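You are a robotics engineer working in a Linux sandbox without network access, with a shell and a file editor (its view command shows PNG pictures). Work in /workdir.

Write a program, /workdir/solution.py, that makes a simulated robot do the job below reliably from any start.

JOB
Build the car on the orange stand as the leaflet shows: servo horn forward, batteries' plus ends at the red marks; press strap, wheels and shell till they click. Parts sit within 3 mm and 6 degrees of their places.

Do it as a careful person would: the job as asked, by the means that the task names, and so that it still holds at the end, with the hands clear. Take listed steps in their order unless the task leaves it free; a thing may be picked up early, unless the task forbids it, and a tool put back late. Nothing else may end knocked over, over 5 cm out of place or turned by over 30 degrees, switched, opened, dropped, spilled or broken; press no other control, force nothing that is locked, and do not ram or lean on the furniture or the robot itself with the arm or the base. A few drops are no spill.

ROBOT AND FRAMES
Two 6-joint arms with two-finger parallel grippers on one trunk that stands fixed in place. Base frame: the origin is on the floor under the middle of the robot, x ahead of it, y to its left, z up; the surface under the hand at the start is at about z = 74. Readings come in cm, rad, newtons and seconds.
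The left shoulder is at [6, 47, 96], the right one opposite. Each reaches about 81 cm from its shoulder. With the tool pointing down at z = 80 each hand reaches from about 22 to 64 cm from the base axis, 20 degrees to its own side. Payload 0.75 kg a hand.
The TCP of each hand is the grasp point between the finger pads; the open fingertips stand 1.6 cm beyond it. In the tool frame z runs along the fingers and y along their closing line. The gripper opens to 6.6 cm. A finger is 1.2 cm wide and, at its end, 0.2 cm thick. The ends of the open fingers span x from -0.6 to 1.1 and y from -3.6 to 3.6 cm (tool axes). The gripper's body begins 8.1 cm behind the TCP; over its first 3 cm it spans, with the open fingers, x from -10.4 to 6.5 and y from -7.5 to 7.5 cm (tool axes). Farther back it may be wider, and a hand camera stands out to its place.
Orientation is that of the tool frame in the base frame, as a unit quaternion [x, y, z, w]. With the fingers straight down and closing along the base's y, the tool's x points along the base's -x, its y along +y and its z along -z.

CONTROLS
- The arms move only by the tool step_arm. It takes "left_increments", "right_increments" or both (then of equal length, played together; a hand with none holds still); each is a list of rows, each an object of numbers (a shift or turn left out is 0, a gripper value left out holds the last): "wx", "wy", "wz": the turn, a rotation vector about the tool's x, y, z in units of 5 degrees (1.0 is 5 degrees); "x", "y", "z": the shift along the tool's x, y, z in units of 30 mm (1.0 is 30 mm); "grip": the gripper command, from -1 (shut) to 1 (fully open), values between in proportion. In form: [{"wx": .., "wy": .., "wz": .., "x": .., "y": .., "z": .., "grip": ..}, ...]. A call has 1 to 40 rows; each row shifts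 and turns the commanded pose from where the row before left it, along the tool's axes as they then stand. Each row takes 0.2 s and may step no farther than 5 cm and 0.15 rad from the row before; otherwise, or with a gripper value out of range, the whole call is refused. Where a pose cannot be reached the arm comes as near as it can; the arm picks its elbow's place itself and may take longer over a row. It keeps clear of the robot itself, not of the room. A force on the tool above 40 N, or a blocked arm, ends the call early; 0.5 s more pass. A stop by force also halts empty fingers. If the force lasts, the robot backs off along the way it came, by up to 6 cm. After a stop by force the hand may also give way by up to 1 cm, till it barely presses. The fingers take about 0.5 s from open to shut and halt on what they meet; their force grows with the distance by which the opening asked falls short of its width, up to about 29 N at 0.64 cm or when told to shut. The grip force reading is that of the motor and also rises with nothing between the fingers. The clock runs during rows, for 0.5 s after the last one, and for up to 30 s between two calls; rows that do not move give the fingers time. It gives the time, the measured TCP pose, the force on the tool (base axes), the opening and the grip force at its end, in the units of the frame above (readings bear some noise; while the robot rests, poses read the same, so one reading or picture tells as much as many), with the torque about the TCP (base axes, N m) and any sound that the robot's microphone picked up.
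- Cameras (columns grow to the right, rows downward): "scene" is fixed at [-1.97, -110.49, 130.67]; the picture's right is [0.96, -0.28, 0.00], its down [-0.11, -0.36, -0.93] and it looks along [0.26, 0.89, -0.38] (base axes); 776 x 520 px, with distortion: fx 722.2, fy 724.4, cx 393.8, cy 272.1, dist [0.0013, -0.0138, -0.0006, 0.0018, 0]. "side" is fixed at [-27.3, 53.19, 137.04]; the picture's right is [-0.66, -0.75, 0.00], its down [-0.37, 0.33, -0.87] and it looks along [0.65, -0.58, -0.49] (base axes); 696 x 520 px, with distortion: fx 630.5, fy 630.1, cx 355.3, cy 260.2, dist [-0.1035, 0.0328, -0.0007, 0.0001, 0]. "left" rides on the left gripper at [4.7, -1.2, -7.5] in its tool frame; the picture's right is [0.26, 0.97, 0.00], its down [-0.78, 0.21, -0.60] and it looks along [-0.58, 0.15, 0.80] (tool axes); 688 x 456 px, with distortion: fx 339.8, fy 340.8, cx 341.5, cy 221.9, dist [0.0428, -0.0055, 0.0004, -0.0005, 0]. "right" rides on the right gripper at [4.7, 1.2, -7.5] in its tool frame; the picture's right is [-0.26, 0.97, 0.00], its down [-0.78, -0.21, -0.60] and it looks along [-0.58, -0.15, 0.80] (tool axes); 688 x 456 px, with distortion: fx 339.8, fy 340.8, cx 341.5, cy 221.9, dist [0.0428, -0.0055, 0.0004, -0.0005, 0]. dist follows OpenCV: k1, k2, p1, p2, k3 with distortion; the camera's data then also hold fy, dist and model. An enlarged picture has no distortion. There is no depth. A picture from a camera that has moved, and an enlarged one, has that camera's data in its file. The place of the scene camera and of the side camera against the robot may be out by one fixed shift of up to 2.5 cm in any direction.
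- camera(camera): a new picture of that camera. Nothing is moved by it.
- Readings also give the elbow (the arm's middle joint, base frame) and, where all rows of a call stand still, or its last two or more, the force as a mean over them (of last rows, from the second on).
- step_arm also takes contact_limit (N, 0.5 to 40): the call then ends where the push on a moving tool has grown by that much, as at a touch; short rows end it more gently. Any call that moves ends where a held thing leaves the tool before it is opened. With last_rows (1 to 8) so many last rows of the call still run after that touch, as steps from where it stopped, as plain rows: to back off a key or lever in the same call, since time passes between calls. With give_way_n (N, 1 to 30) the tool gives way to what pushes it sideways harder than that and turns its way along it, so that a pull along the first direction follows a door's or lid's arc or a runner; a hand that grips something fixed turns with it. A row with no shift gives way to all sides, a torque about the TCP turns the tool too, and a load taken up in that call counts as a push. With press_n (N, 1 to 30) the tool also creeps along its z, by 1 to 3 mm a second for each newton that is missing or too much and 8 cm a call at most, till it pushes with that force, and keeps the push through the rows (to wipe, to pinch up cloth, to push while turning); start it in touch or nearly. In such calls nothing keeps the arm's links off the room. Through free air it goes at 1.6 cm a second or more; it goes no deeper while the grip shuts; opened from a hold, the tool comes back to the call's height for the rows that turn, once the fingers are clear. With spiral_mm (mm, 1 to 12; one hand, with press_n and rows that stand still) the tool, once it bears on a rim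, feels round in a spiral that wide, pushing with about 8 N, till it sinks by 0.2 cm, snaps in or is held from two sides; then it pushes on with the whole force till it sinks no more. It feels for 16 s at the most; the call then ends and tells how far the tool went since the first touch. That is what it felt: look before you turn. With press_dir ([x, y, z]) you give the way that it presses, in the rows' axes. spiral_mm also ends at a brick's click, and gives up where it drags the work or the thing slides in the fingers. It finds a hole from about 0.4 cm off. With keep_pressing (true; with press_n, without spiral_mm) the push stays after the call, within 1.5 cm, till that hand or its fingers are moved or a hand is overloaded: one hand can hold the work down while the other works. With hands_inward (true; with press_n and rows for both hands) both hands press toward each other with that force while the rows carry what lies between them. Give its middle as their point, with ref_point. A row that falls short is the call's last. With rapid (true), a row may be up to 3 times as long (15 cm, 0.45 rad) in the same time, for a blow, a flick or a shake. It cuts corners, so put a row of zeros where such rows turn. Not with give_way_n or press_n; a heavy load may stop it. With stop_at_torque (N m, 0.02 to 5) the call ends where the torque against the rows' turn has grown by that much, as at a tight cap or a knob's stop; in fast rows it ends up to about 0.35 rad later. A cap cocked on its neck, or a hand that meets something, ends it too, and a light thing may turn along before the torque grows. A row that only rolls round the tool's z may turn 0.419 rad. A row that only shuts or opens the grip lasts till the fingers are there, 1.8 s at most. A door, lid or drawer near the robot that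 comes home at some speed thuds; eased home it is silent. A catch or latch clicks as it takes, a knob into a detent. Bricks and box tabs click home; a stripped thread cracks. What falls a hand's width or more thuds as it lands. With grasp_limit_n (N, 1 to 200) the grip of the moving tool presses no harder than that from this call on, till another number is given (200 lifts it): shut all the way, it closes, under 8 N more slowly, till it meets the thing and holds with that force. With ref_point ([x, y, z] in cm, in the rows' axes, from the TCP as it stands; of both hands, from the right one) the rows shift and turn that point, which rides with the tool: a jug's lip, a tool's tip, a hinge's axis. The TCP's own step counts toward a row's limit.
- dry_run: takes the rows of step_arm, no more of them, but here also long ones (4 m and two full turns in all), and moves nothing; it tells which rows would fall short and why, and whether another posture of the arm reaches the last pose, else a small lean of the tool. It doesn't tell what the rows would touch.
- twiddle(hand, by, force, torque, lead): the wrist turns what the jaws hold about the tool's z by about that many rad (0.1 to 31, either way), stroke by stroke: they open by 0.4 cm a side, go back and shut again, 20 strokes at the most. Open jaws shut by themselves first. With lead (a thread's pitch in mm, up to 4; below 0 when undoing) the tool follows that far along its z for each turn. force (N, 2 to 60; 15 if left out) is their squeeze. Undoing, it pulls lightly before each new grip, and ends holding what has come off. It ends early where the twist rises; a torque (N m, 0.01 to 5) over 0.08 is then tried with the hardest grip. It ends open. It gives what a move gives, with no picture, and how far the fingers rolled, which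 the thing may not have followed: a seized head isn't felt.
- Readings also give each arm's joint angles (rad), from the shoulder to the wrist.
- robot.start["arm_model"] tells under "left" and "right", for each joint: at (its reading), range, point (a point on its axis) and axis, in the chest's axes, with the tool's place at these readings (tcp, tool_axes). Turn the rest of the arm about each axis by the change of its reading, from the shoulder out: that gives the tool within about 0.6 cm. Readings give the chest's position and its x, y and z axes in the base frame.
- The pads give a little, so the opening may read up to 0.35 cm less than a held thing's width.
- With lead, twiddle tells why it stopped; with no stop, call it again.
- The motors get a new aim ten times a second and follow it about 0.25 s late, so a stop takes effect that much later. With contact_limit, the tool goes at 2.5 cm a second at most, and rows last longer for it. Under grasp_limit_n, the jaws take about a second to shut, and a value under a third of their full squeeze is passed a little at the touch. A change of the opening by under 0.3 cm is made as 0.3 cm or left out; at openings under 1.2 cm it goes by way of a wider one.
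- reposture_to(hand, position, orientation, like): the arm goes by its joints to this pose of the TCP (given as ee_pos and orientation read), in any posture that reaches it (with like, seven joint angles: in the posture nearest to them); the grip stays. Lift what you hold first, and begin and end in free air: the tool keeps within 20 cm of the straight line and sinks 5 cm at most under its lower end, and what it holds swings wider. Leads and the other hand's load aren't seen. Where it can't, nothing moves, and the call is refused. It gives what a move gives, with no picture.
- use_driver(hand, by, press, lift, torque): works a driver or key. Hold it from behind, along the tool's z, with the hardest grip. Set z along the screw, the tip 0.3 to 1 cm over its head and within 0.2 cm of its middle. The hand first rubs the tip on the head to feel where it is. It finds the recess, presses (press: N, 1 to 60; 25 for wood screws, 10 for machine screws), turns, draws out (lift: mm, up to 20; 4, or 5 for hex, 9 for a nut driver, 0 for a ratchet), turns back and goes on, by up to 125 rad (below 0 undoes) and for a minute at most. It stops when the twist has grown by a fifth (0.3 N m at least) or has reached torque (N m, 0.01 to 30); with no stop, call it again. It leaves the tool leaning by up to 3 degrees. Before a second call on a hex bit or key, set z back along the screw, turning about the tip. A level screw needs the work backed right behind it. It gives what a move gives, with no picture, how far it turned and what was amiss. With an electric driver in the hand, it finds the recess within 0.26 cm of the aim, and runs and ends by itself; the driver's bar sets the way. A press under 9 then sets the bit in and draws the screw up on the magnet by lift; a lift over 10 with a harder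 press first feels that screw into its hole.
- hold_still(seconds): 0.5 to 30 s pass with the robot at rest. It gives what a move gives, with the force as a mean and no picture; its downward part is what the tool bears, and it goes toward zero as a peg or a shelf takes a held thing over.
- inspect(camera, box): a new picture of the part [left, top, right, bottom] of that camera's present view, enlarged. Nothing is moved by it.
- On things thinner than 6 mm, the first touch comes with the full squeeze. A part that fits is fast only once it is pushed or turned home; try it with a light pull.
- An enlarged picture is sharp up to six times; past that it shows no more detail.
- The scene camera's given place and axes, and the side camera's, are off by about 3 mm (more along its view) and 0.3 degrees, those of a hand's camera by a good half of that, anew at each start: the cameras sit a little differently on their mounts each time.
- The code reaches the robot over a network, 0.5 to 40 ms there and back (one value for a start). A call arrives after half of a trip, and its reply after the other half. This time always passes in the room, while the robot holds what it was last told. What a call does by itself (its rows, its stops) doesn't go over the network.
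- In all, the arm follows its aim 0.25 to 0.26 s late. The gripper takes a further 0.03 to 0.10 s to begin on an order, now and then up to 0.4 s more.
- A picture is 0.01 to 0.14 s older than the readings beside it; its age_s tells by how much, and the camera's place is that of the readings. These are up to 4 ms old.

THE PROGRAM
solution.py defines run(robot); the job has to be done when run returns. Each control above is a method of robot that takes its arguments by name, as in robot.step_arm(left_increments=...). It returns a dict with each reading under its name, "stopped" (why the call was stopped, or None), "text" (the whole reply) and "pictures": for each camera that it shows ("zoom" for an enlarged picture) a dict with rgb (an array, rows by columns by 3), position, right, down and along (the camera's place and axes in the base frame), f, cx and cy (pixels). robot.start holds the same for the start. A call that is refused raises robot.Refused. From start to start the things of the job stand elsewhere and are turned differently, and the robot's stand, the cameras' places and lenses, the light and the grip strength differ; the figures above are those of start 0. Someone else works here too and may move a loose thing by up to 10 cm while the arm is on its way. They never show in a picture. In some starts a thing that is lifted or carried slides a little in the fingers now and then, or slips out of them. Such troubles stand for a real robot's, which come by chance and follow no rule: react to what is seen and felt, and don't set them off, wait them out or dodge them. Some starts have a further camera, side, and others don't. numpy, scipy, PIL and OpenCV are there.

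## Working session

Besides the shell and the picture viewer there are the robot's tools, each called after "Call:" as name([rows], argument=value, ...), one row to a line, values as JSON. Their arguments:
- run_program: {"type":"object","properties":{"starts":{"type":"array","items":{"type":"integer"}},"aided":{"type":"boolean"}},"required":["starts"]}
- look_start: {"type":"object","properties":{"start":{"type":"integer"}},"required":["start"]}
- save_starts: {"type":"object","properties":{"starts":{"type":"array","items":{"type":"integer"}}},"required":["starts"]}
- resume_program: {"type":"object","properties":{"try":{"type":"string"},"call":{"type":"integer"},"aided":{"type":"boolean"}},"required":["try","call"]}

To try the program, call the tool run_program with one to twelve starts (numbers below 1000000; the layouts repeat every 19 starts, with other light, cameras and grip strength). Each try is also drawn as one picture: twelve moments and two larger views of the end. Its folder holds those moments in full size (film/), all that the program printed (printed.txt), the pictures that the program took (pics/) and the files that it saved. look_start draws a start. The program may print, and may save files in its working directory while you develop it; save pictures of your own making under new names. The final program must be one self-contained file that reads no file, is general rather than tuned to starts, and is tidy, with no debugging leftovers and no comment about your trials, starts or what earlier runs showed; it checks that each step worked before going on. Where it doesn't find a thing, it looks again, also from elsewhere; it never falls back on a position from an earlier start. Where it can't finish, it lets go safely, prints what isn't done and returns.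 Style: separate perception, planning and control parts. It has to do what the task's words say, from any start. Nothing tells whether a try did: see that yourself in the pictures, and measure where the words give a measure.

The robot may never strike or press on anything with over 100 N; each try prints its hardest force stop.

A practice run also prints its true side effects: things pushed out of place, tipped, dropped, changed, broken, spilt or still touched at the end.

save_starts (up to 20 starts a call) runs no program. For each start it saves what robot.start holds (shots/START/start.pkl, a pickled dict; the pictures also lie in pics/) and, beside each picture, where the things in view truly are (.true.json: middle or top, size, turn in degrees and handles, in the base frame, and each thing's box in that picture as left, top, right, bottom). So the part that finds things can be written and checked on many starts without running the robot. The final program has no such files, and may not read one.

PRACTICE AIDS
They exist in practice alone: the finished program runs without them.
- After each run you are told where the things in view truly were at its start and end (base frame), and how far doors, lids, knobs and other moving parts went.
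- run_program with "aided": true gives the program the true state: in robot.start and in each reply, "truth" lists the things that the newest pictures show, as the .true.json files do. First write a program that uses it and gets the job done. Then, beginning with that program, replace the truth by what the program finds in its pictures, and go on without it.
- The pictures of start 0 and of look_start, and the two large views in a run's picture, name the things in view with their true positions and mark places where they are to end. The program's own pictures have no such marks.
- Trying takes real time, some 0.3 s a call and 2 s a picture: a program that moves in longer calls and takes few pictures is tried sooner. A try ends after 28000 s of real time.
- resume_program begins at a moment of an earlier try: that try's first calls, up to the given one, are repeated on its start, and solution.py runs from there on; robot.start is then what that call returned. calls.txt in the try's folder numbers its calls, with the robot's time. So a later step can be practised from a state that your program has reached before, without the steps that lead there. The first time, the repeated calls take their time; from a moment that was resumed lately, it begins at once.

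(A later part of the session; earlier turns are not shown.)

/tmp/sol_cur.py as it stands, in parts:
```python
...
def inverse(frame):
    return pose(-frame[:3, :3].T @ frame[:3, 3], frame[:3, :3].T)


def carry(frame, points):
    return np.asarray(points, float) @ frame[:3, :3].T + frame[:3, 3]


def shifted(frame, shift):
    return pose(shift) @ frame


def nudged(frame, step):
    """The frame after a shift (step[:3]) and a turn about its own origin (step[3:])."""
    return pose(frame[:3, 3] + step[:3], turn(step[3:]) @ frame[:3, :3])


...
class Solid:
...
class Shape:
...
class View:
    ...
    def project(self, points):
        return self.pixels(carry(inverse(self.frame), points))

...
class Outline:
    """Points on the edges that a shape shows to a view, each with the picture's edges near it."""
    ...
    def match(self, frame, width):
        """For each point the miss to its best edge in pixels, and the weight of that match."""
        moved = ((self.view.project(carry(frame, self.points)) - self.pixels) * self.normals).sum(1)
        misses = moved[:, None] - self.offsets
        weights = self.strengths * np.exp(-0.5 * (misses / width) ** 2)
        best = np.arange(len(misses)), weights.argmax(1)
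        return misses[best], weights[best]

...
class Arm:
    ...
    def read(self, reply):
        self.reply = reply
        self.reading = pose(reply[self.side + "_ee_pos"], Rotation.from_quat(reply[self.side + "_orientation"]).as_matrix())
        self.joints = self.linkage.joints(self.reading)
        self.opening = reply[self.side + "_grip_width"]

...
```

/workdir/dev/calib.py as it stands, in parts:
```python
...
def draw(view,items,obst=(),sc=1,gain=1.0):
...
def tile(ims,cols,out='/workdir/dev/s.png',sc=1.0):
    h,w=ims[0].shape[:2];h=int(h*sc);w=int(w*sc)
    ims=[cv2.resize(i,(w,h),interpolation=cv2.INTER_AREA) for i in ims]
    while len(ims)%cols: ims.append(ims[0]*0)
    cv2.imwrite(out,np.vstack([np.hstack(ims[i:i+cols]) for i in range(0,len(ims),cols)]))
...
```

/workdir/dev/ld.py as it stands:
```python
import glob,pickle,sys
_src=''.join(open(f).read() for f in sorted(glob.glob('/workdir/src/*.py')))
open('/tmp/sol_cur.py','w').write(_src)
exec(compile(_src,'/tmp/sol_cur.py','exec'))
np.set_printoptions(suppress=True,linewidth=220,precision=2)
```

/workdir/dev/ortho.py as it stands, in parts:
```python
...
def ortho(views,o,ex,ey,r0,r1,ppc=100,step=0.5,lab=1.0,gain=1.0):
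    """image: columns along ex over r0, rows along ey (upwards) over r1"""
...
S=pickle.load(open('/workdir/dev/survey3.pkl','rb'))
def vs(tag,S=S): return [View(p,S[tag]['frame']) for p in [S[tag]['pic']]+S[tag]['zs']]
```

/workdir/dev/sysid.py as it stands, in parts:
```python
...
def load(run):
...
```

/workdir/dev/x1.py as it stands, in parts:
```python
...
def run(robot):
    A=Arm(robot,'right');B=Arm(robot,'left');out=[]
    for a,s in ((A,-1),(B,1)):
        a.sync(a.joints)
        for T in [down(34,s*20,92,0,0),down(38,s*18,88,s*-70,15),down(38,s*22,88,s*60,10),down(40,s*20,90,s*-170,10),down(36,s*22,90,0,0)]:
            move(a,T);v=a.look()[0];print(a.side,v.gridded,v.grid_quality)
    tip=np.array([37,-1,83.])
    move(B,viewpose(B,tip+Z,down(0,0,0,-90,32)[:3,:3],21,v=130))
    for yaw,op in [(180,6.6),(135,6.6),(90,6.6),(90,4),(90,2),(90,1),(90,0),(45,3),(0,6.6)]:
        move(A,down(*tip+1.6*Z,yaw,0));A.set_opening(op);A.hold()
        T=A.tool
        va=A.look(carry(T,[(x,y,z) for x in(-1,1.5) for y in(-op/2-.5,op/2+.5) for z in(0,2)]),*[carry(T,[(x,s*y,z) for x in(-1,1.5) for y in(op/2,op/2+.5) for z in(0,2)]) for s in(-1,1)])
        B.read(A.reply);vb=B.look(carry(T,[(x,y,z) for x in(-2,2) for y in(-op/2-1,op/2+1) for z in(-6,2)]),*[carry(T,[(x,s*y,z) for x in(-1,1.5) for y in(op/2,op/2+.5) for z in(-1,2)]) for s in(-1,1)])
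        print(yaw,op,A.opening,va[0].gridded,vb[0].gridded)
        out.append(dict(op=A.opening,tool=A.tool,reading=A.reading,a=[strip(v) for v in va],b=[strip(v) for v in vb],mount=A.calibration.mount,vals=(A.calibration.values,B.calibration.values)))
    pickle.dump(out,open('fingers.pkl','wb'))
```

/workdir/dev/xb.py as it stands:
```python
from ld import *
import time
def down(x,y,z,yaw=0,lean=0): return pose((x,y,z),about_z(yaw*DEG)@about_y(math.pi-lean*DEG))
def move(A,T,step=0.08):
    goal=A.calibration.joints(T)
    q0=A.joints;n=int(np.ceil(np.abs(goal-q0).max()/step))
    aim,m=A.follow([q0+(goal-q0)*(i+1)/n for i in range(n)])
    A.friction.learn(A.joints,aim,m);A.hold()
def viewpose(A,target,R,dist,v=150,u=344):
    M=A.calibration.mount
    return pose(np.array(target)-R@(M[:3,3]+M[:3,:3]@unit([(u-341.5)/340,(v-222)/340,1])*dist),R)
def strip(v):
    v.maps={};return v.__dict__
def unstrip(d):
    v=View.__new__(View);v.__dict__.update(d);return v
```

```bash
cd /workdir; sed -i 's/down(0,0,0,-90,32)\[:3,:3\],21,v=130/down(0,0,0,-90,42)[:3,:3],30,v=130/; s/tip=np.array(\[37,-1,83.\])/tip=np.array([37,-1,80.])/' dev/x1.py; python - <<'E'
s=open('/workdir/dev/x1.py').read()
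s=s.replace("        move(A,down(*tip+1.6*Z,yaw,0));","        if yaw==180: move(A,down(36,-12,90,180))\n        if yaw==180: move(A,down(37,-1,90,180))\n        move(A,down(*tip+1.6*Z,yaw,0));")
s=s.replace("    tip=np","    move(A,down(34,-22,92,180,0))\n    tip=np")
open('/workdir/dev/x1.py','w').write(s)
E
```

```text
(no output)
```

Call:
run_program(starts=[3], aided=true)

```text
start 3: the program ran to its end; ended at 137 s after 150 calls; force stops 0; side effects: none; picture: runs/013_start3/film.png
truly, at the start (base frame, cm): club motor middle [42.9, 0.6, 74.8], turned -5.0 degrees; steering servo middle [33.8, 1.3, 74.9], turned -98.0 degrees; race battery middle [43.5, -24.6, 74.9], turned 90.0 degrees; race battery middle [43.5, -28.8, 74.9], turned 90.0 degrees; race battery middle [43.5, -33.0, 74.9], turned 90.0 degrees; race battery middle [43.5, -37.2, 74.9], turned 90.0 degrees; motor strap middle [28.1, 18.6, 74.6], turned 37.0 degrees; race wheel middle [29.5, -24.7, 75.6], turned 0.0 degrees; race wheel middle [29.5, -29.3, 75.6], turned 0.0 degrees; race wheel middle [29.5, 9.3, 75.6], turned 180.0 degrees; race wheel middle [29.5, 4.7, 75.6], turned 180.0 degrees; blue body shell middle [47.8, 21.5, 75.9], turned -73.0 degrees; model car leaflet middle [55.8, -8.1, 88.3], turned -87.0 degrees
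truly, at the end (base frame, cm): club motor middle [42.9, 0.6, 74.8], turned -5.0 degrees; steering servo middle [33.8, 1.3, 74.9], turned -98.0 degrees; race battery middle [43.5, -24.6, 74.9], turned 90.0 degrees; race battery middle [43.5, -28.8, 74.9], turned 90.0 degrees; race battery middle [43.5, -33.0, 74.9], turned 90.0 degrees; race battery middle [43.5, -37.2, 74.9], turned 90.0 degrees; motor strap middle [28.1, 18.6, 74.6], turned 37.0 degrees; race wheel middle [29.5, -24.7, 75.6], turned 0.0 degrees; race wheel middle [29.5, -29.3, 75.6], turned 0.0 degrees; race wheel middle [29.5, 9.3, 75.6], turned 180.0 degrees; race wheel middle [29.5, 4.7, 75.6], turned 180.0 degrees; blue body shell middle [47.8, 21.5, 75.9], turned -73.0 degrees; model car leaflet middle [55.8, -8.1, 88.3], turned -87.0 degrees
right True (5627, 7453, 0.020883538979153928)
right True (3036, 4795, 0.02433932757086995)
right True (4937, 6908, 0.01835526382797864)
right True (4062, 5911, 0.024107927971012702)
right True (5318, 7080, 0.01914225674401411)
left True (7368, 8446, 0.015563071323654592)
left True (4065, 4982, 0.019600436196230482)
left True (5281, 6131, 0.017220662663565072)
left True (5598, 6819, 0.023144320292978443)
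left True (6517, 7492, 0.015477278317643377)
180 6.6 6.6 True True
135 6.6 6.6 True True
90 6.6 6.6 True True
90 4 4.01 True True
90 2 1.99 True True
90 1 1.01 True False
90 0 0.0 True True
45 3 3.0 True False
0 6.6 6.6 True False
```

```bash
cd /workdir/dev; cp ../runs/013_start3/fingers.pkl .; cat > t6.py <<'E'
from calib import *
from xb import unstrip
O=pickle.load(open('fingers.pkl','rb'))
print(O[-1]['vals'][0][12:14],O[-1]['vals'][1][12:14]); print(O[0]['mount'],O[-1]['vals'][0][18:])
ims=[]
for i in (0,2,4,5):
    o=O[i];T=o['tool'];b=[unstrip(v) for v in o['b']];a=[unstrip(v) for v in o['a']]
    print(carry(inverse(T),b[0].frame[:3,3]),[v.f for v in a+b])
    ims+=[draw(b[1],[],gain=1.6),draw(a[0],[],gain=1.6),draw(a[1],[],gain=1.6)]
tile(ims,3,sc=.8)
E
python t6.py
```

```text
[ 0.99 -0.85] [0.29 1.1 ]
[[-0.25 -0.78 -0.58  4.6 ]
 [ 0.97 -0.2  -0.15  1.18]
 [ 0.   -0.6   0.8  -7.56]
 [ 0.    0.    0.    1.  ]] [ 0.21  0.27  0.06  0.    0.   -0.  ]
[ -3.14 -26.6  -13.34] [339.8, 718.9, 1266.2, 1149.9, 339.8, 1027.9, 2039.6, 2038.0]
[-26.58   3.01 -12.86] [339.8, 718.9, 1266.2, 1149.9, 339.8, 1091.4, 2038.0, 2042.4]
[-26.65   3.21 -12.73] [339.8, 1046.7, 1238.0, 1193.4, 339.8, 1192.7, 2036.6, 2038.1]
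[-26.64   3.18 -12.75] [339.8, 1106.1, 1228.4, 1201.0, 339.8, 1230.0, 2036.6, 2038.1]
```

View /workdir/dev/s.png

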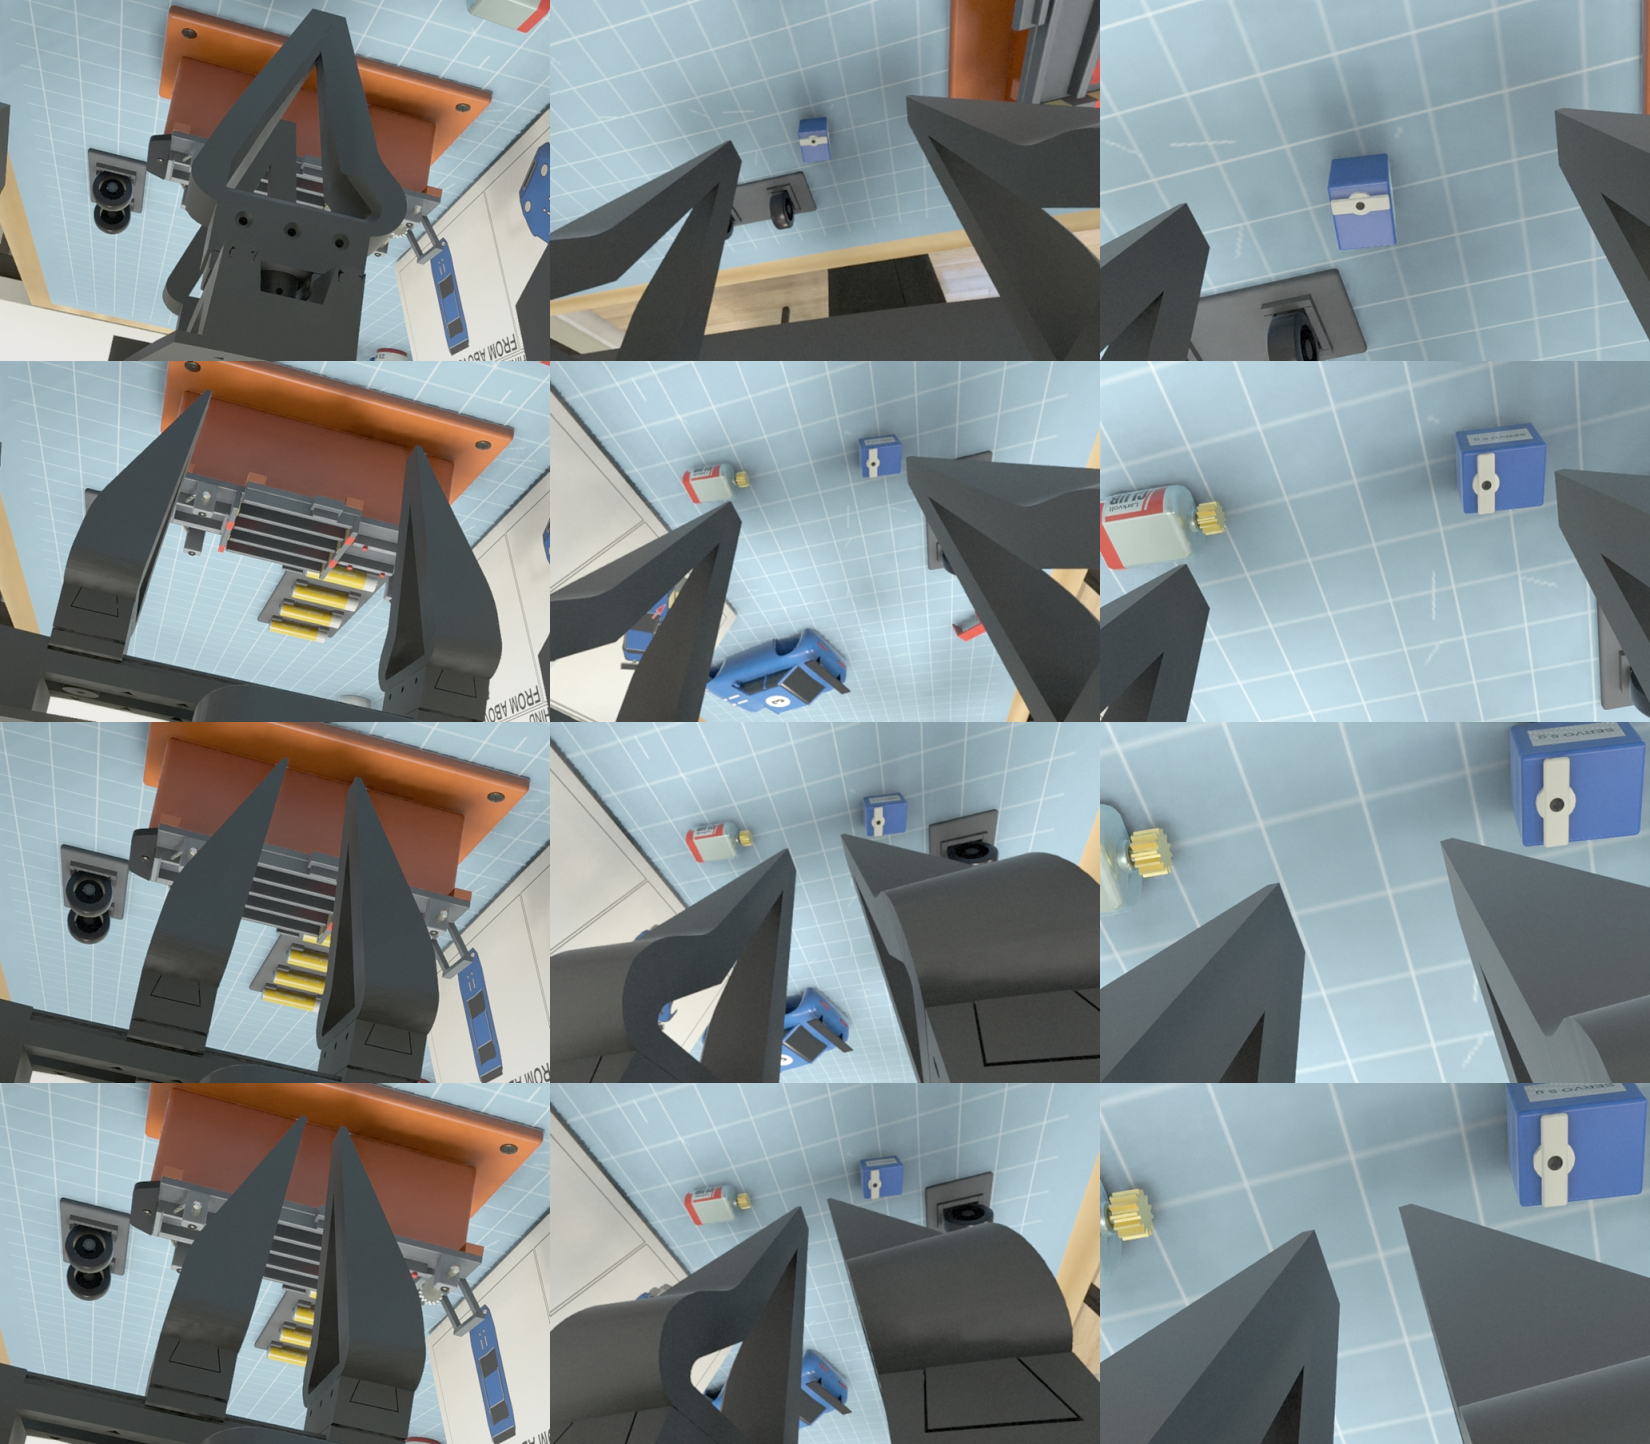

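```bash
cd /workdir/dev; cat > t6.py <<'E'
from calib import *
from xb import unstrip
O=pickle.load(open('fingers.pkl','rb'))
ims=[]
for i,o3,ex in ((0,(0,-3.4,0),X),(0,(0,3.3,0),X),(4,(-0.3,0,0),Y)):
    o=O[i];T=shifted(o['tool'],2*Y);b=[unstrip(v) for v in o['b']]
    ims.append(ortho(b[:2],carry(T,o3),T[:3,:3]@ex,T[:3,2],(-3.8,3.8),(-7.5,2.2),ppc=70,gain=1.8))
tile(ims,3)
E
python t6.py
```

```text
(no output)
```

View /workdir/dev/s.png

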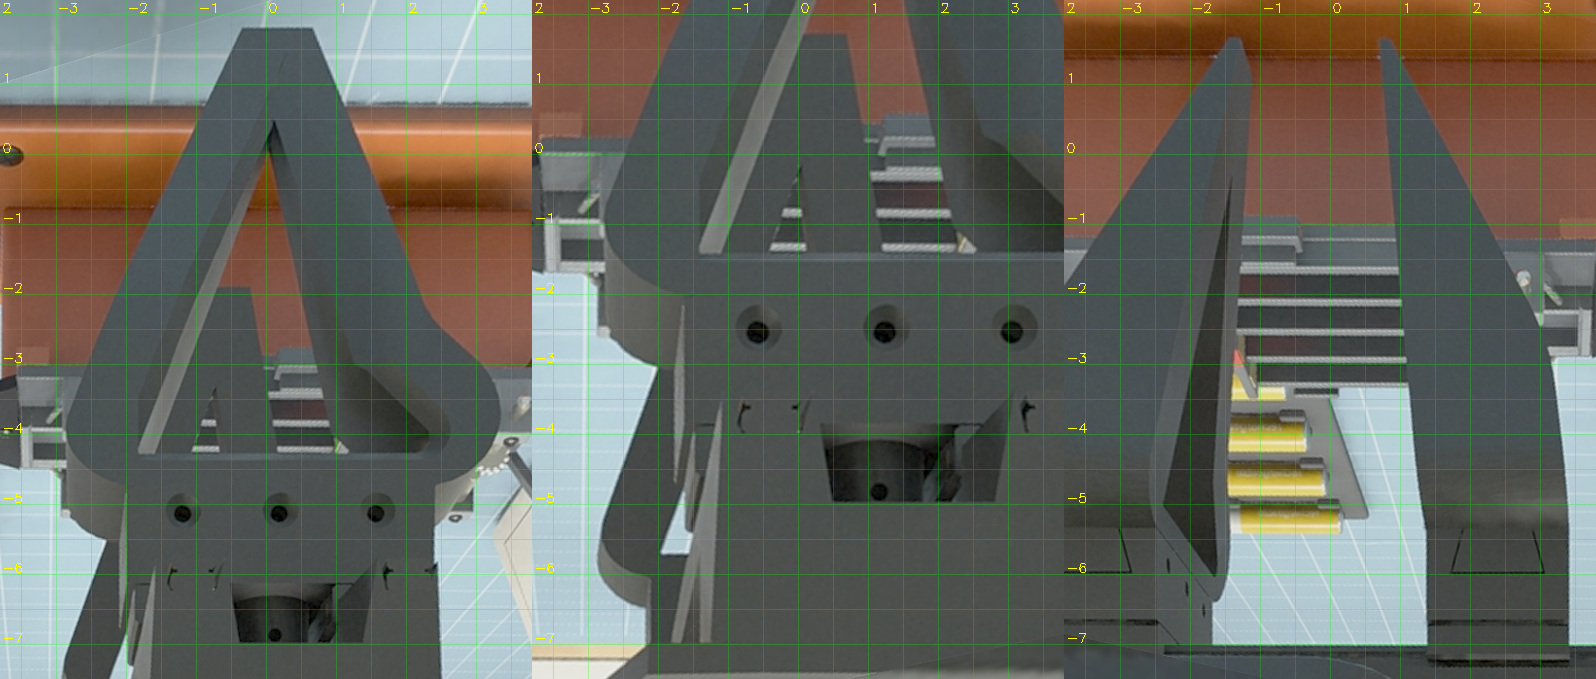

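```bash
cd /workdir/dev; cat > c_fing.py <<'E'
from calib import *
from xb import unstrip
from scipy.optimize import least_squares
O=pickle.load(open('fingers.pkl','rb'))
# edges of a finger as line segments; fit params + tool offset + per-view shift of the left camera
names='xa xb t0 xc xd xe xf g1 t1 g0 dx dy dz rx ry rz'.split()
P0=np.array([-.4,.6,.15,-2.1,2.2,-2.1,2.2,.15,1.8,0, 0,0,0,0,0,0.])
def corners(p,op,s):
    xa,xb,t0,xc,xd,xe,xf,g1,t1,g0=p[:10];h=op/2+g0
    return np.array([(xa,h,1.6),(xb,h,1.6),(xa,h+t0,1.6),(xb,h+t0,1.6),(xc,h+g1,-2.4),(xd,h+g1,-2.4),(xe,h+t1,-2.4),(xf,h+t1,-2.4)])*(1,s,1)
def shape(p,op): return Shape([Solid(corners(p,op,s),'grey') for s in(-1,1)])
items=[]
for i,o in enumerate(O):
    a=[unstrip(v) for v in o['a']];b=[unstrip(v) for v in o['b']]
    T=a[0].frame@inverse(o['mount'])
    for v in a[1:]: items.append((i,'a',v,T,o['op']))
    if b[0].gridded:
        for v in b[1:]: items.append((i,'b',v,shifted(T,2*Y),o['op']))
fr=lambda p,T:T@nudged(np.eye(4),p[10:16])
p=P0.copy();p[10:13]=(0.1,-.2,.1)
for reach in (30,24,18,14,10,8,6,5,4,4):
    data=[]
    for i,k,v,T,op in items:
        sh=shape(p,op);o=Outline(v,sh,fr(p,T),(),reach,8)
        if len(o.points)<3: continue
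        m,w=o.match(fr(p,T),reach*.5);w=w*(o.points[:,2]>-2.2)
        # barycentric along the box edges
        C=np.vstack([corners(p,op,s) for s in(-1,1)]);prs=[(a+z,b+z) for z in(0,8) for a,b in[(0,1),(2,3),(0,2),(1,3),(0,4),(1,5),(2,6),(3,7)]]
        A=C[[a for a,b in prs]];B=C[[b for a,b in prs]];d=B-A
        t=np.clip(((o.points[:,None]-A)*d).sum(2)/(d*d).sum(1),0,1);dist=np.linalg.norm(A+t[...,None]*d-o.points[:,None],axis=2)
        e=dist.argmin(1);ix=np.arange(len(e));w=w*(dist[ix,e]<1e-3)
        data.append((v,T,op,np.array(prs)[e],t[ix,e],o.normals,o.pixels-m[:,None]*o.normals,np.sqrt(w)))
    def res(p):
        R=[(p-P0)/np.r_[[.3]*9,.02,.005,.3,.3,.01,.01,.01]]
        for v,T,op,pr,t,n,px,w in data:
            C=np.vstack([corners(p,op,s) for s in(-1,1)]);X_=C[pr[:,0]]*(1-t[:,None])+C[pr[:,1]]*t[:,None]
            R.append(((v.project(carry(fr(p,T),X_))-px)*n).sum(1)*w/3)
        return np.concatenate(R)
    p=least_squares(res,p).x
    print(reach,dict(zip(names,np.round(p,3).tolist())),np.mean(np.concatenate([d[-1]**2 for d in data])))
sel=[it for it in items if it[0] in(0,1,4)]
tile([draw(v,[(shape(p,op),fr(p,T))],gain=1.6) for i,k,v,T,op in sel if 1][:18],4,sc=.6)
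E
python c_fing.py
```

```text
30 {'xa': -0.418, 'xb': 0.566, 't0': 0.122, 'xc': -1.555, 'xd': 2.282, 'xe': -1.946, 'xf': 2.462, 'g1': 0.242, 't1': 1.81, 'g0': -0.004, 'dx': 0.0, 'dy': -0.236, 'dz': 0.033, 'rx': -0.001, 'ry': 0.015, 'rz': 0.002} 0.15884526288238082
24 {'xa': -0.427, 'xb': 0.537, 't0': 0.119, 'xc': -1.578, 'xd': 2.244, 'xe': -1.924, 'xf': 2.415, 'g1': 0.281, 't1': 1.832, 'g0': -0.004, 'dx': 0.0, 'dy': -0.244, 'dz': 0.017, 'rx': -0.0, 'ry': 0.011, 'rz': -0.003} 0.15713166583295793
18 {'xa': -0.426, 'xb': 0.523, 't0': 0.121, 'xc': -1.621, 'xd': 2.252, 'xe': -1.893, 'xf': 2.322, 'g1': 0.311, 't1': 1.846, 'g0': -0.005, 'dx': 0.0, 'dy': -0.25, 'dz': 0.014, 'rx': -0.002, 'ry': 0.012, 'rz': -0.005} 0.1514139599159371
14 {'xa': -0.435, 'xb': 0.512, 't0': 0.121, 'xc': -1.65, 'xd': 2.28, 'xe': -1.855, 'xf': 2.332, 'g1': 0.336, 't1': 1.853, 'g0': -0.007, 'dx': 0.0, 'dy': -0.254, 'dz': 0.013, 'rx': -0.003, 'ry': 0.018, 'rz': -0.007} 0.1695144924433438
10 {'xa': -0.431, 'xb': 0.517, 't0': 0.127, 'xc': -1.702, 'xd': 2.293, 'xe': -1.842, 'xf': 2.314, 'g1': 0.362, 't1': 1.872, 'g0': -0.009, 'dx': 0.0, 'dy': -0.255, 'dz': 0.006, 'rx': -0.004, 'ry': 0.018, 'rz': -0.008} 0.15688740366537102
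8 {'xa': -0.422, 'xb': 0.529, 't0': 0.134, 'xc': -1.74, 'xd': 2.284, 'xe': -1.847, 'xf': 2.276, 'g1': 0.381, 't1': 1.895, 'g0': -0.012, 'dx': 0.0, 'dy': -0.255, 'dz': 0.0, 'rx': -0.004, 'ry': 0.014, 'rz': -0.008} 0.15109523574768813
6 {'xa': -0.404, 'xb': 0.547, 't0': 0.138, 'xc': -1.777, 'xd': 2.256, 'xe': -1.871, 'xf': 2.225, 'g1': 0.387, 't1': 1.917, 'g0': -0.013, 'dx': 0.0, 'dy': -0.256, 'dz': -0.005, 'rx': -0.005, 'ry': 0.004, 'rz': -0.009} 0.14291909501624062
5 {'xa': -0.394, 'xb': 0.557, 't0': 0.138, 'xc': -1.798, 'xd': 2.238, 'xe': -1.88, 'xf': 2.199, 'g1': 0.39, 't1': 1.932, 'g0': -0.014, 'dx': 0.0, 'dy': -0.256, 'dz': -0.008, 'rx': -0.005, 'ry': -0.002, 'rz': -0.009} 0.1358894719704864
4 {'xa': -0.392, 'xb': 0.561, 't0': 0.136, 'xc': -1.804, 'xd': 2.233, 'xe': -1.882, 'xf': 2.189, 'g1': 0.39, 't1': 1.937, 'g0': -0.014, 'dx': 0.0, 'dy': -0.256, 'dz': -0.008, 'rx': -0.006, 'ry': -0.004, 'rz': -0.009} 0.1260347222585993
4 {'xa': -0.391, 'xb': 0.563, 't0': 0.135, 'xc': -1.808, 'xd': 2.231, 'xe': -1.882, 'xf': 2.177, 'g1': 0.391, 't1': 1.94, 'g0': -0.014, 'dx': 0.0, 'dy': -0.256, 'dz': -0.009, 'rx': -0.006, 'ry': -0.005, 'rz': -0.009} 0.12625381747506056
```

View /workdir/dev/s.png

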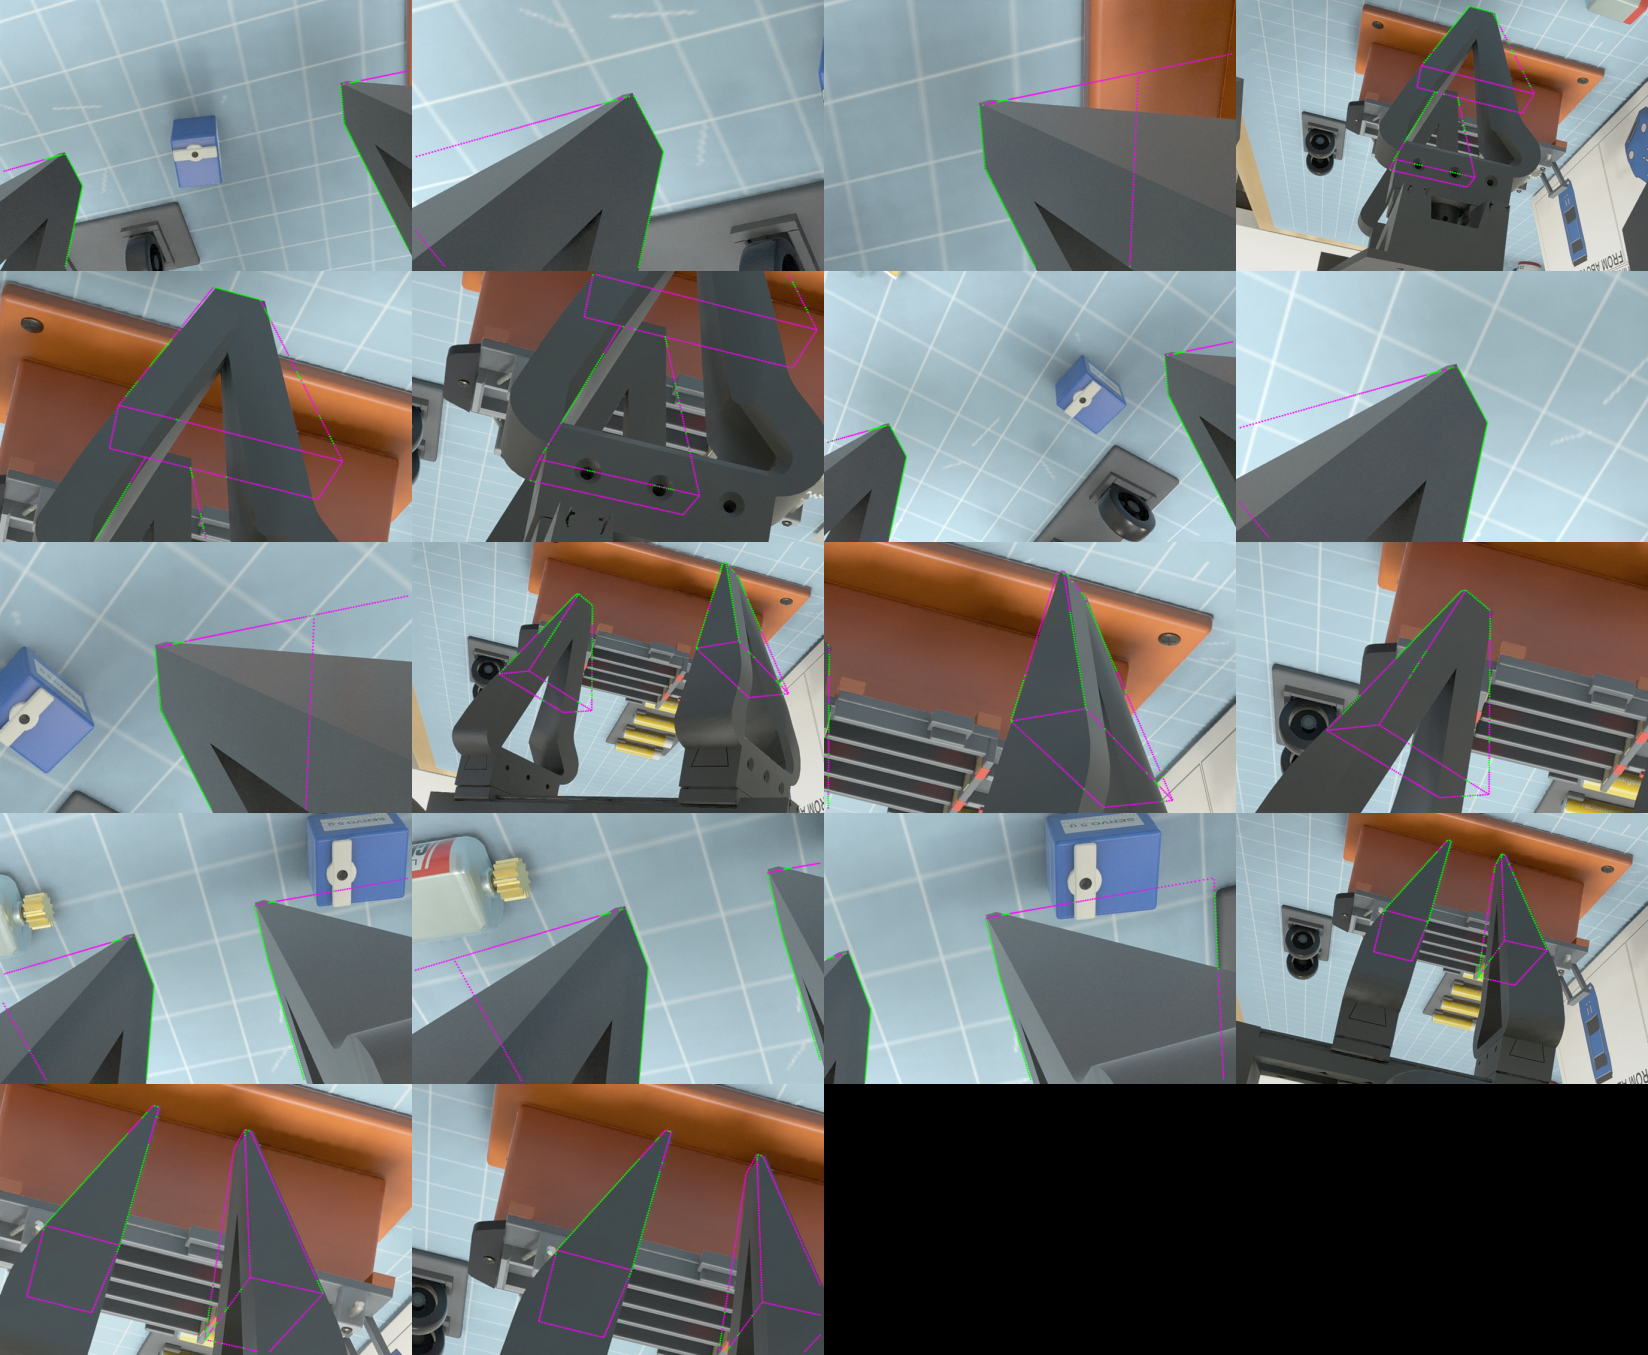

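```bash
cd /workdir/dev; sed -i 's/P0=np.array(.*/P0=np.array([-.4,.56,.14,-1.85,1.55,-1.85,1.55,.39,1.93,0, 0,-.25,0,0,0,0.])/; s/p=P0.copy();p\[10:13\]=(0.1,-.2,.1)/p=P0.copy()/' c_fing.py; python c_fing.py
```

```text
30 {'xa': -0.357, 'xb': 0.64, 't0': 0.114, 'xc': -1.823, 'xd': 1.311, 'xe': -1.995, 'xf': 1.308, 'g1': 0.353, 't1': 1.917, 'g0': -0.006, 'dx': -0.0, 'dy': -0.254, 'dz': 0.015, 'rx': -0.002, 'ry': -0.031, 'rz': -0.008} 0.25056278166348894
24 {'xa': -0.38, 'xb': 0.625, 't0': 0.123, 'xc': -1.745, 'xd': 1.342, 'xe': -1.958, 'xf': 1.351, 'g1': 0.348, 't1': 1.899, 'g0': -0.008, 'dx': -0.0, 'dy': -0.251, 'dz': 0.009, 'rx': -0.001, 'ry': -0.018, 'rz': -0.008} 0.2631975982107457
18 {'xa': -0.382, 'xb': 0.619, 't0': 0.128, 'xc': -1.751, 'xd': 1.353, 'xe': -1.942, 'xf': 1.363, 'g1': 0.351, 't1': 1.902, 'g0': -0.009, 'dx': -0.0, 'dy': -0.25, 'dz': 0.005, 'rx': -0.002, 'ry': -0.014, 'rz': -0.008} 0.25541553390905997
14 {'xa': -0.384, 'xb': 0.612, 't0': 0.133, 'xc': -1.768, 'xd': 1.364, 'xe': -1.918, 'xf': 1.376, 'g1': 0.36, 't1': 1.908, 'g0': -0.01, 'dx': -0.0, 'dy': -0.251, 'dz': 0.003, 'rx': -0.003, 'ry': -0.01, 'rz': -0.009} 0.24771477152676466
10 {'xa': -0.386, 'xb': 0.609, 't0': 0.14, 'xc': -1.788, 'xd': 1.369, 'xe': -1.895, 'xf': 1.384, 'g1': 0.374, 't1': 1.923, 'g0': -0.011, 'dx': -0.0, 'dy': -0.252, 'dz': -0.001, 'rx': -0.004, 'ry': -0.007, 'rz': -0.009} 0.2368762494479762
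8 {'xa': -0.373, 'xb': 0.618, 't0': 0.148, 'xc': -1.826, 'xd': 1.348, 'xe': -1.909, 'xf': 1.366, 'g1': 0.388, 't1': 1.942, 'g0': -0.013, 'dx': -0.0, 'dy': -0.252, 'dz': -0.007, 'rx': -0.004, 'ry': -0.013, 'rz': -0.009} 0.23161343185043012
6 {'xa': -0.358, 'xb': 0.633, 't0': 0.157, 'xc': -1.868, 'xd': 1.316, 'xe': -1.937, 'xf': 1.337, 'g1': 0.397, 't1': 1.957, 'g0': -0.014, 'dx': -0.0, 'dy': -0.251, 'dz': -0.012, 'rx': -0.004, 'ry': -0.023, 'rz': -0.008} 0.22060593775319584
5 {'xa': -0.356, 'xb': 0.635, 't0': 0.162, 'xc': -1.878, 'xd': 1.311, 'xe': -1.935, 'xf': 1.333, 'g1': 0.4, 't1': 1.959, 'g0': -0.014, 'dx': -0.0, 'dy': -0.251, 'dz': -0.013, 'rx': -0.004, 'ry': -0.024, 'rz': -0.008} 0.21454750458704847
4 {'xa': -0.36, 'xb': 0.632, 't0': 0.163, 'xc': -1.873, 'xd': 1.314, 'xe': -1.92, 'xf': 1.338, 'g1': 0.398, 't1': 1.957, 'g0': -0.014, 'dx': -0.0, 'dy': -0.251, 'dz': -0.012, 'rx': -0.004, 'ry': -0.022, 'rz': -0.008} 0.20449378886776085
4 {'xa': -0.361, 'xb': 0.631, 't0': 0.164, 'xc': -1.869, 'xd': 1.315, 'xe': -1.912, 'xf': 1.339, 'g1': 0.397, 't1': 1.956, 'g0': -0.014, 'dx': -0.0, 'dy': -0.25, 'dz': -0.01, 'rx': -0.004, 'ry': -0.022, 'rz': -0.008} 0.20433112699837033
```

View /workdir/dev/s.png

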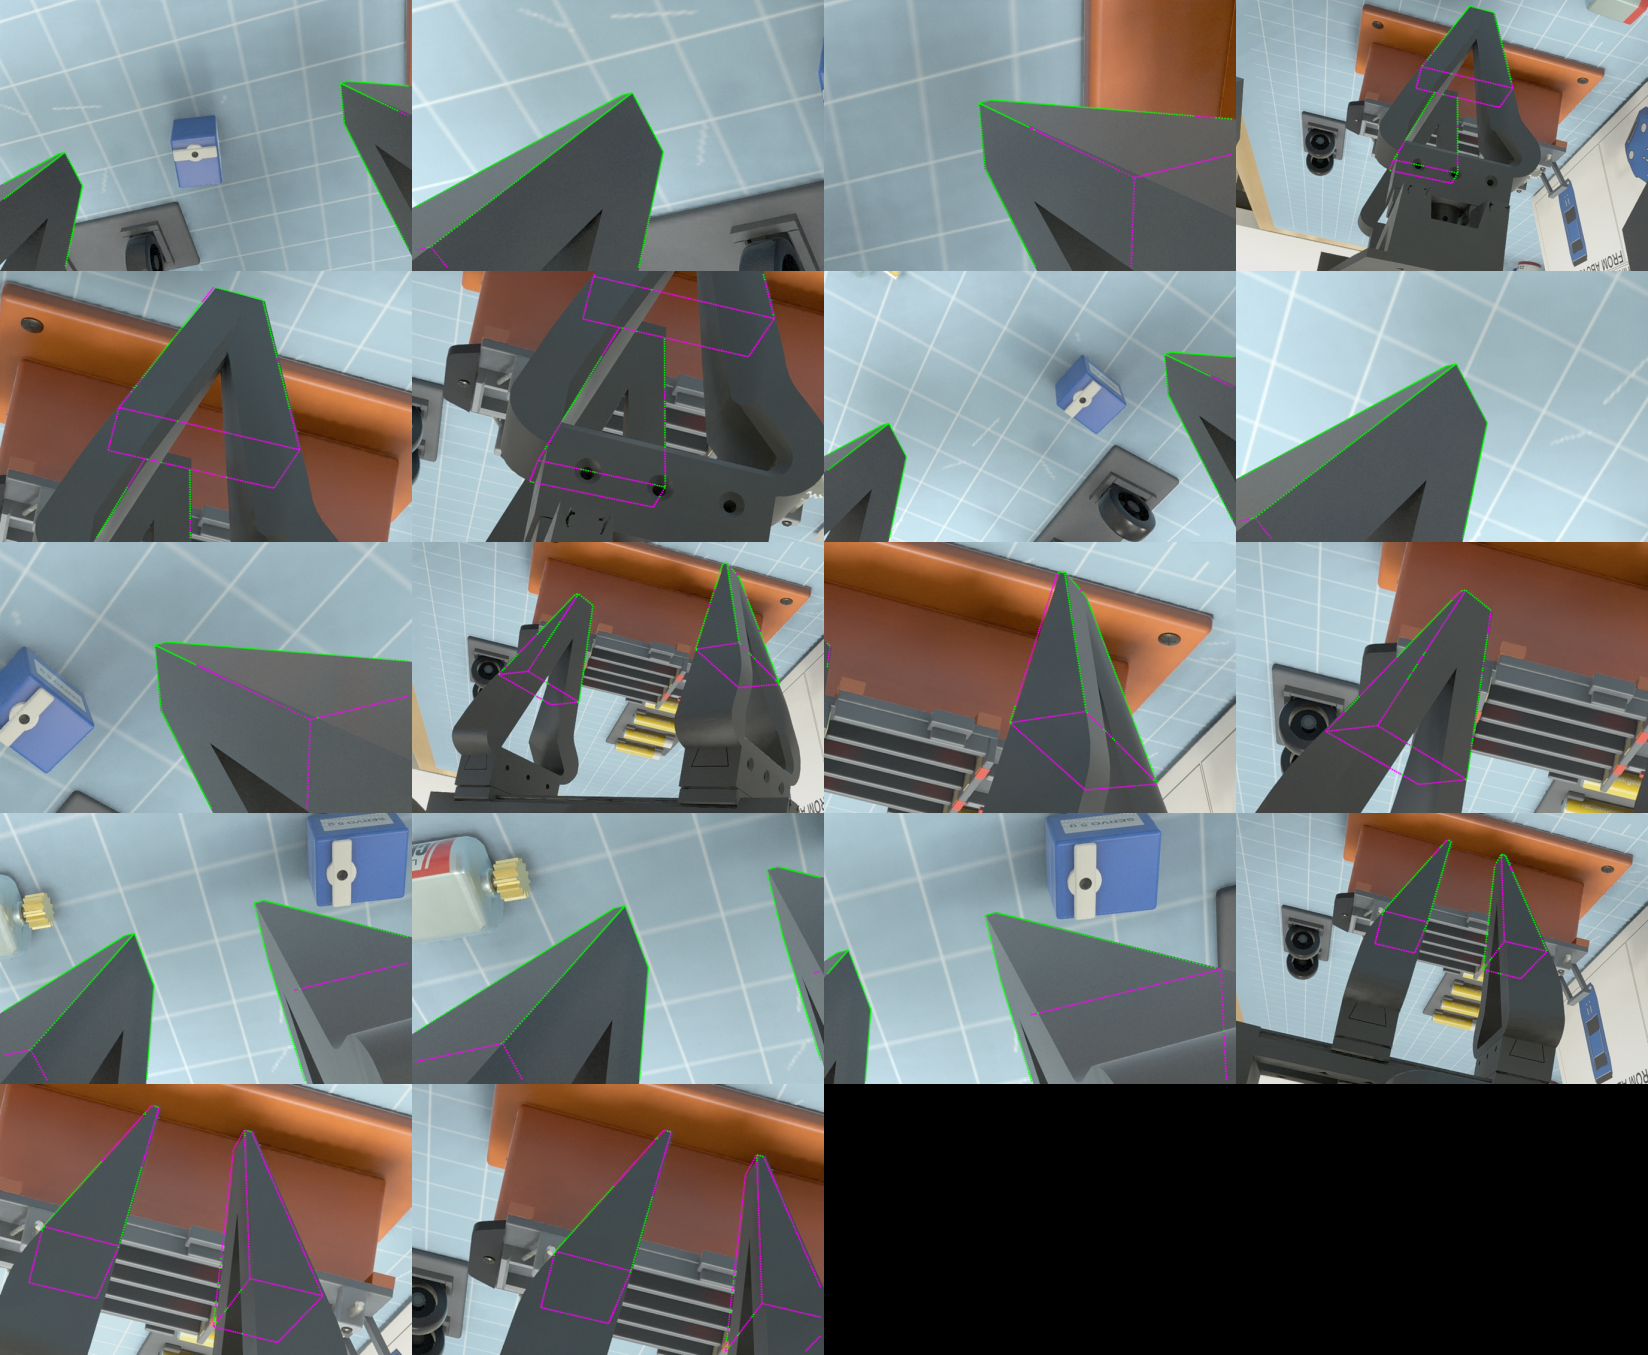

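```bash
cd /workdir/dev; cat > t3.py <<'E'
from calib import *
P,F=pickle.load(open('chassis.pkl','rb'));print({k:round(float(v),3) for k,v in P.items()},F[:3,3])
o=F[:3,3]
a=ortho(vs('top'),o+.0*Z,X,Y,(-8.5,8.5),(-4,4),ppc=80,gain=1.5)
b=ortho(vs('rside2'),o-1.2*Y,X,Z,(-8.5,8.5),(-4,4),ppc=80,gain=1.5)
tile([a,b],1)
for t in ['top','rside2','lside2','back']:print(S[t]['frame'][:3,3]-o)
import json,glob
for i in range(19):
    d=json.load(open(glob.glob('/workdir/shots/%d/pics/*scene*.true.json'%i)[0]));d=d.get('things',d)
    b=[t for t in d if 'battery' in t['name']];l=[t for t in d if 'leaflet' in t['name']]
    cx=b[0]['centre'][0]-4.8;cy=max(t['centre'][1] for t in b)+14.6
    print(i,round(cx,1),round(cy,1),[(round(t['centre'][0]-cx,1),round(t['centre'][1]-cy,1),t['yaw'],t['size']) for t in l],[(t['name'][-5:],round(t['centre'][0]-cx,1),round(t['centre'][1]-cy,1),t['yaw']) for t in d if t['name'][-5:] in('motor','servo','strap','shell')])
E
python t3.py
```

```text
{'px': 5.963, 'py': 2.379, 'pt': 0.3, 'wy': 2.894, 'pitch': 1.374, 'dt': 0.132, 'dh': 0.476, 'd0': -3.168, 'd1': 1.31, 'b0': -3.497, 'b1': -3.255, 'b2': 1.33, 'b3': 1.56, 'by': 2.435, 'by2': 2.907, 'bh': 0.744, 'rw': 0.389, 'rh': 0.785, 's0': -5.939, 's1': -5.721, 's2': -3.609, 'sy0': 0.83, 'sy1': 1.088, 'sh': 0.487, 'm0': 1.775, 'm1': 4.312, 'm2': 4.589, 'my0': 1.0, 'my1': 1.305, 'mh': 0.412, 'mh2': 0.297, 'g0': 2.347, 'g1': 3.865, 'gw': 0.088, 'gy0': 1.076, 'gy1': 1.297, 'gh': 0.587, 'a0': -4.604, 'a1': 4.823, 'uw': 0.386, 'uy0': 1.959, 'uy1': 2.473, 'uh': 1.15, 'az': 0.789, 'ar': 0.143, 'ay': 3.14, 'c0': -0.491, 'c1': 0.691, 'cy': 3.529, 'ch': 0.225, 'ty0': 3.066, 'ty1': 3.23, 'th': 0.553, 'w0': 6.315, 'w1': 6.654, 'wyy': 1.158, 'wz0': 2.044, 'wz1': 2.16, 'k0': -6.363, 'k1': 5.79, 'ky': 0.917, 'kz':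 4.714, 'e0': -7.153, 'e1': 7.255, 'ey': 3.579} [39.2  -9.   79.25]
[-0.51 -1.78 18.72]
[ -2.77 -18.09   5.6 ]
[-2.64 18.38  5.58]
[ 8.16 -2.03 17.77]
0 38.7 -5.0 [(17.5, -3.6, -88.0, [42.0, 14.5, 28.7])] [('motor', 2.9, 16.0, 62.0), ('servo', -3.4, 12.3, -17.0), ('strap', 2.0, 7.3, -160.0), ('shell', 2.6, 32.9, -132.0)]
1 53.7 -15.0 [(17.0, -4.7, -88.0, [42.0, 14.5, 28.7])] [('motor', -5.3, 31.8, -90.0), ('servo', -4.3, 14.1, -79.0), ('strap', 8.5, 26.6, 51.0), ('shell', -0.4, 41.9, -73.0)]
2 48.7 -5.0 [(17.7, 0.0, -90.0, [42.0, 14.5, 28.7])] [('motor', 8.2, 30.9, 68.0), ('servo', 3.5, 18.5, -173.0), ('strap', 4.8, 26.0, 165.0), ('shell', 0.9, 8.3, 88.0)]
3 38.7 -10.0 [(17.1, 1.9, -87.0, [42.0, 14.5, 28.7])] [('motor', 4.2, 10.6, -5.0), ('servo', -4.9, 11.3, -98.0), ('strap', -10.6, 28.6, 37.0), ('shell', 9.1, 31.5, -73.0)]
4 38.7 -5.0 [(17.1, -0.7, -91.0, [42.0, 14.5, 28.7])] [('motor', -10.9, 28.4, -47.0), ('servo', 1.2, 14.2, -14.0), ('strap', -11.8, 3.9, -51.0), ('shell', 7.7, 32.0, 107.0)]
5 43.7 -15.0 [(17.8, -0.4, -90.0, [42.0, 14.5, 28.7])] [('motor', 4.1, 18.7, 58.0), ('servo', 1.4, 12.0, 113.0), ('strap', 12.1, 24.8, 117.0), ('shell', 2.7, 38.7, 143.0)]
6 38.7 -15.0 [(17.1, 6.4, -90.0, [42.0, 14.5, 28.7])] [('motor', -9.4, 5.7, 150.0), ('servo', -1.8, 10.3, -153.0), ('strap', 6.3, -8.0, -62.0), ('shell', -1.5, 29.9, -127.0)]
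7 38.7 0.0 [(17.3, 0.5, -90.0, [42.0, 14.5, 28.7])] [('motor', -14.8, -11.8, -146.0), ('servo', -9.3, 5.4, -39.0), ('strap', -2.2, 10.8, 52.0), ('shell', 13.5, 32.9, -12.0)]
8 43.7 -10.0 [(17.3, 2.9, -90.0, [42.0, 14.5, 28.7])] [('motor', -2.4, -9.2, 170.0), ('servo', -14.0, 0.7, -11.0), ('strap', -6.8, 31.2, -129.0), ('shell', 3.1, 35.8, 30.0)]
9 38.7 0.0 [(17.5, -2.2, -91.0, [42.0, 14.5, 28.7])] [('motor', 5.1, 10.7, -172.0), ('servo', -1.0, 12.0, 126.0), ('strap', 12.4, 22.4, 95.0), ('shell', 0.9, 30.5, -150.0)]
10 43.7 -15.0 [(17.7, 0.0, -90.0, [42.0, 14.5, 28.7])] [('motor', -14.5, -1.6, 141.0), ('servo', 3.0, 11.3, 30.0), ('strap', -7.1, 6.4, -173.0), ('shell', -3.6, 31.5, -82.0)]
11 38.7 -15.0 [(17.7, 0.0, -90.0, [42.0, 14.5, 28.7])] [('motor', -8.1, 5.6, 179.0), ('servo', 4.6, 11.4, 54.0), ('strap', -3.4, -12.1, -175.0), ('shell', -0.6, 30.8, -31.0)]
12 48.7 -15.0 [(16.9, -4.4, -89.0, [42.0, 14.5, 28.7])] [('motor', 1.4, 15.3, -166.0), ('servo', -11.8, 6.2, -175.0), ('strap', -15.9, 13.1, -10.0), ('shell', 9.3, 33.1, -1.0)]
13 48.7 -10.0 [(17.7, 0.0, -90.0, [42.0, 14.5, 28.7])] [('motor', -12.3, 24.0, -9.0), ('servo', 0.4, 8.4, 13.0), ('strap', 4.6, 13.7, -114.0), ('shell', 2.4, 32.3, -52.0)]
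14 48.7 -5.0 [(16.7, -2.4, -88.0, [42.0, 14.5, 28.7])] [('motor', -14.4, 5.0, -159.0), ('servo', -3.4, 24.0, -10.0), ('strap', 0.7, 12.6, 41.0), ('shell', 8.1, 35.2, 5.0)]
15 38.7 -10.0 [(17.7, 4.0, -89.0, [42.0, 14.5, 28.7])] [('motor', -11.9, 30.1, -81.0), ('servo', -9.3, 9.2, 119.0), ('strap', -1.4, 8.3, -47.0), ('shell', -2.5, 44.7, -73.0)]
16 38.7 -10.0 [(17.7, 0.0, -90.0, [42.0, 14.5, 28.7])] [('motor', 1.1, -9.7, -104.0), ('servo', -2.4, 7.8, 102.0), ('strap', 1.2, 20.4, 33.0), ('shell', -1.1, 34.3, 156.0)]
17 38.7 0.0 [(16.8, -2.4, -88.0, [42.0, 14.5, 28.7])] [('motor', -14.5, 6.7, -21.0), ('servo', 2.7, 18.4, 35.0), ('strap', -6.2, 10.1, 79.0), ('shell', -3.8, 35.1, -122.0)]
18 38.7 -10.0 [(17.5, -3.3, -90.0, [42.0, 14.5, 28.7])] [('motor', -2.6, 25.0, -174.0), ('servo', -13.3, 1.2, -99.0), ('strap', 0.2, 9.6, 154.0), ('shell', 8.0, 39.1, -25.0)]
```

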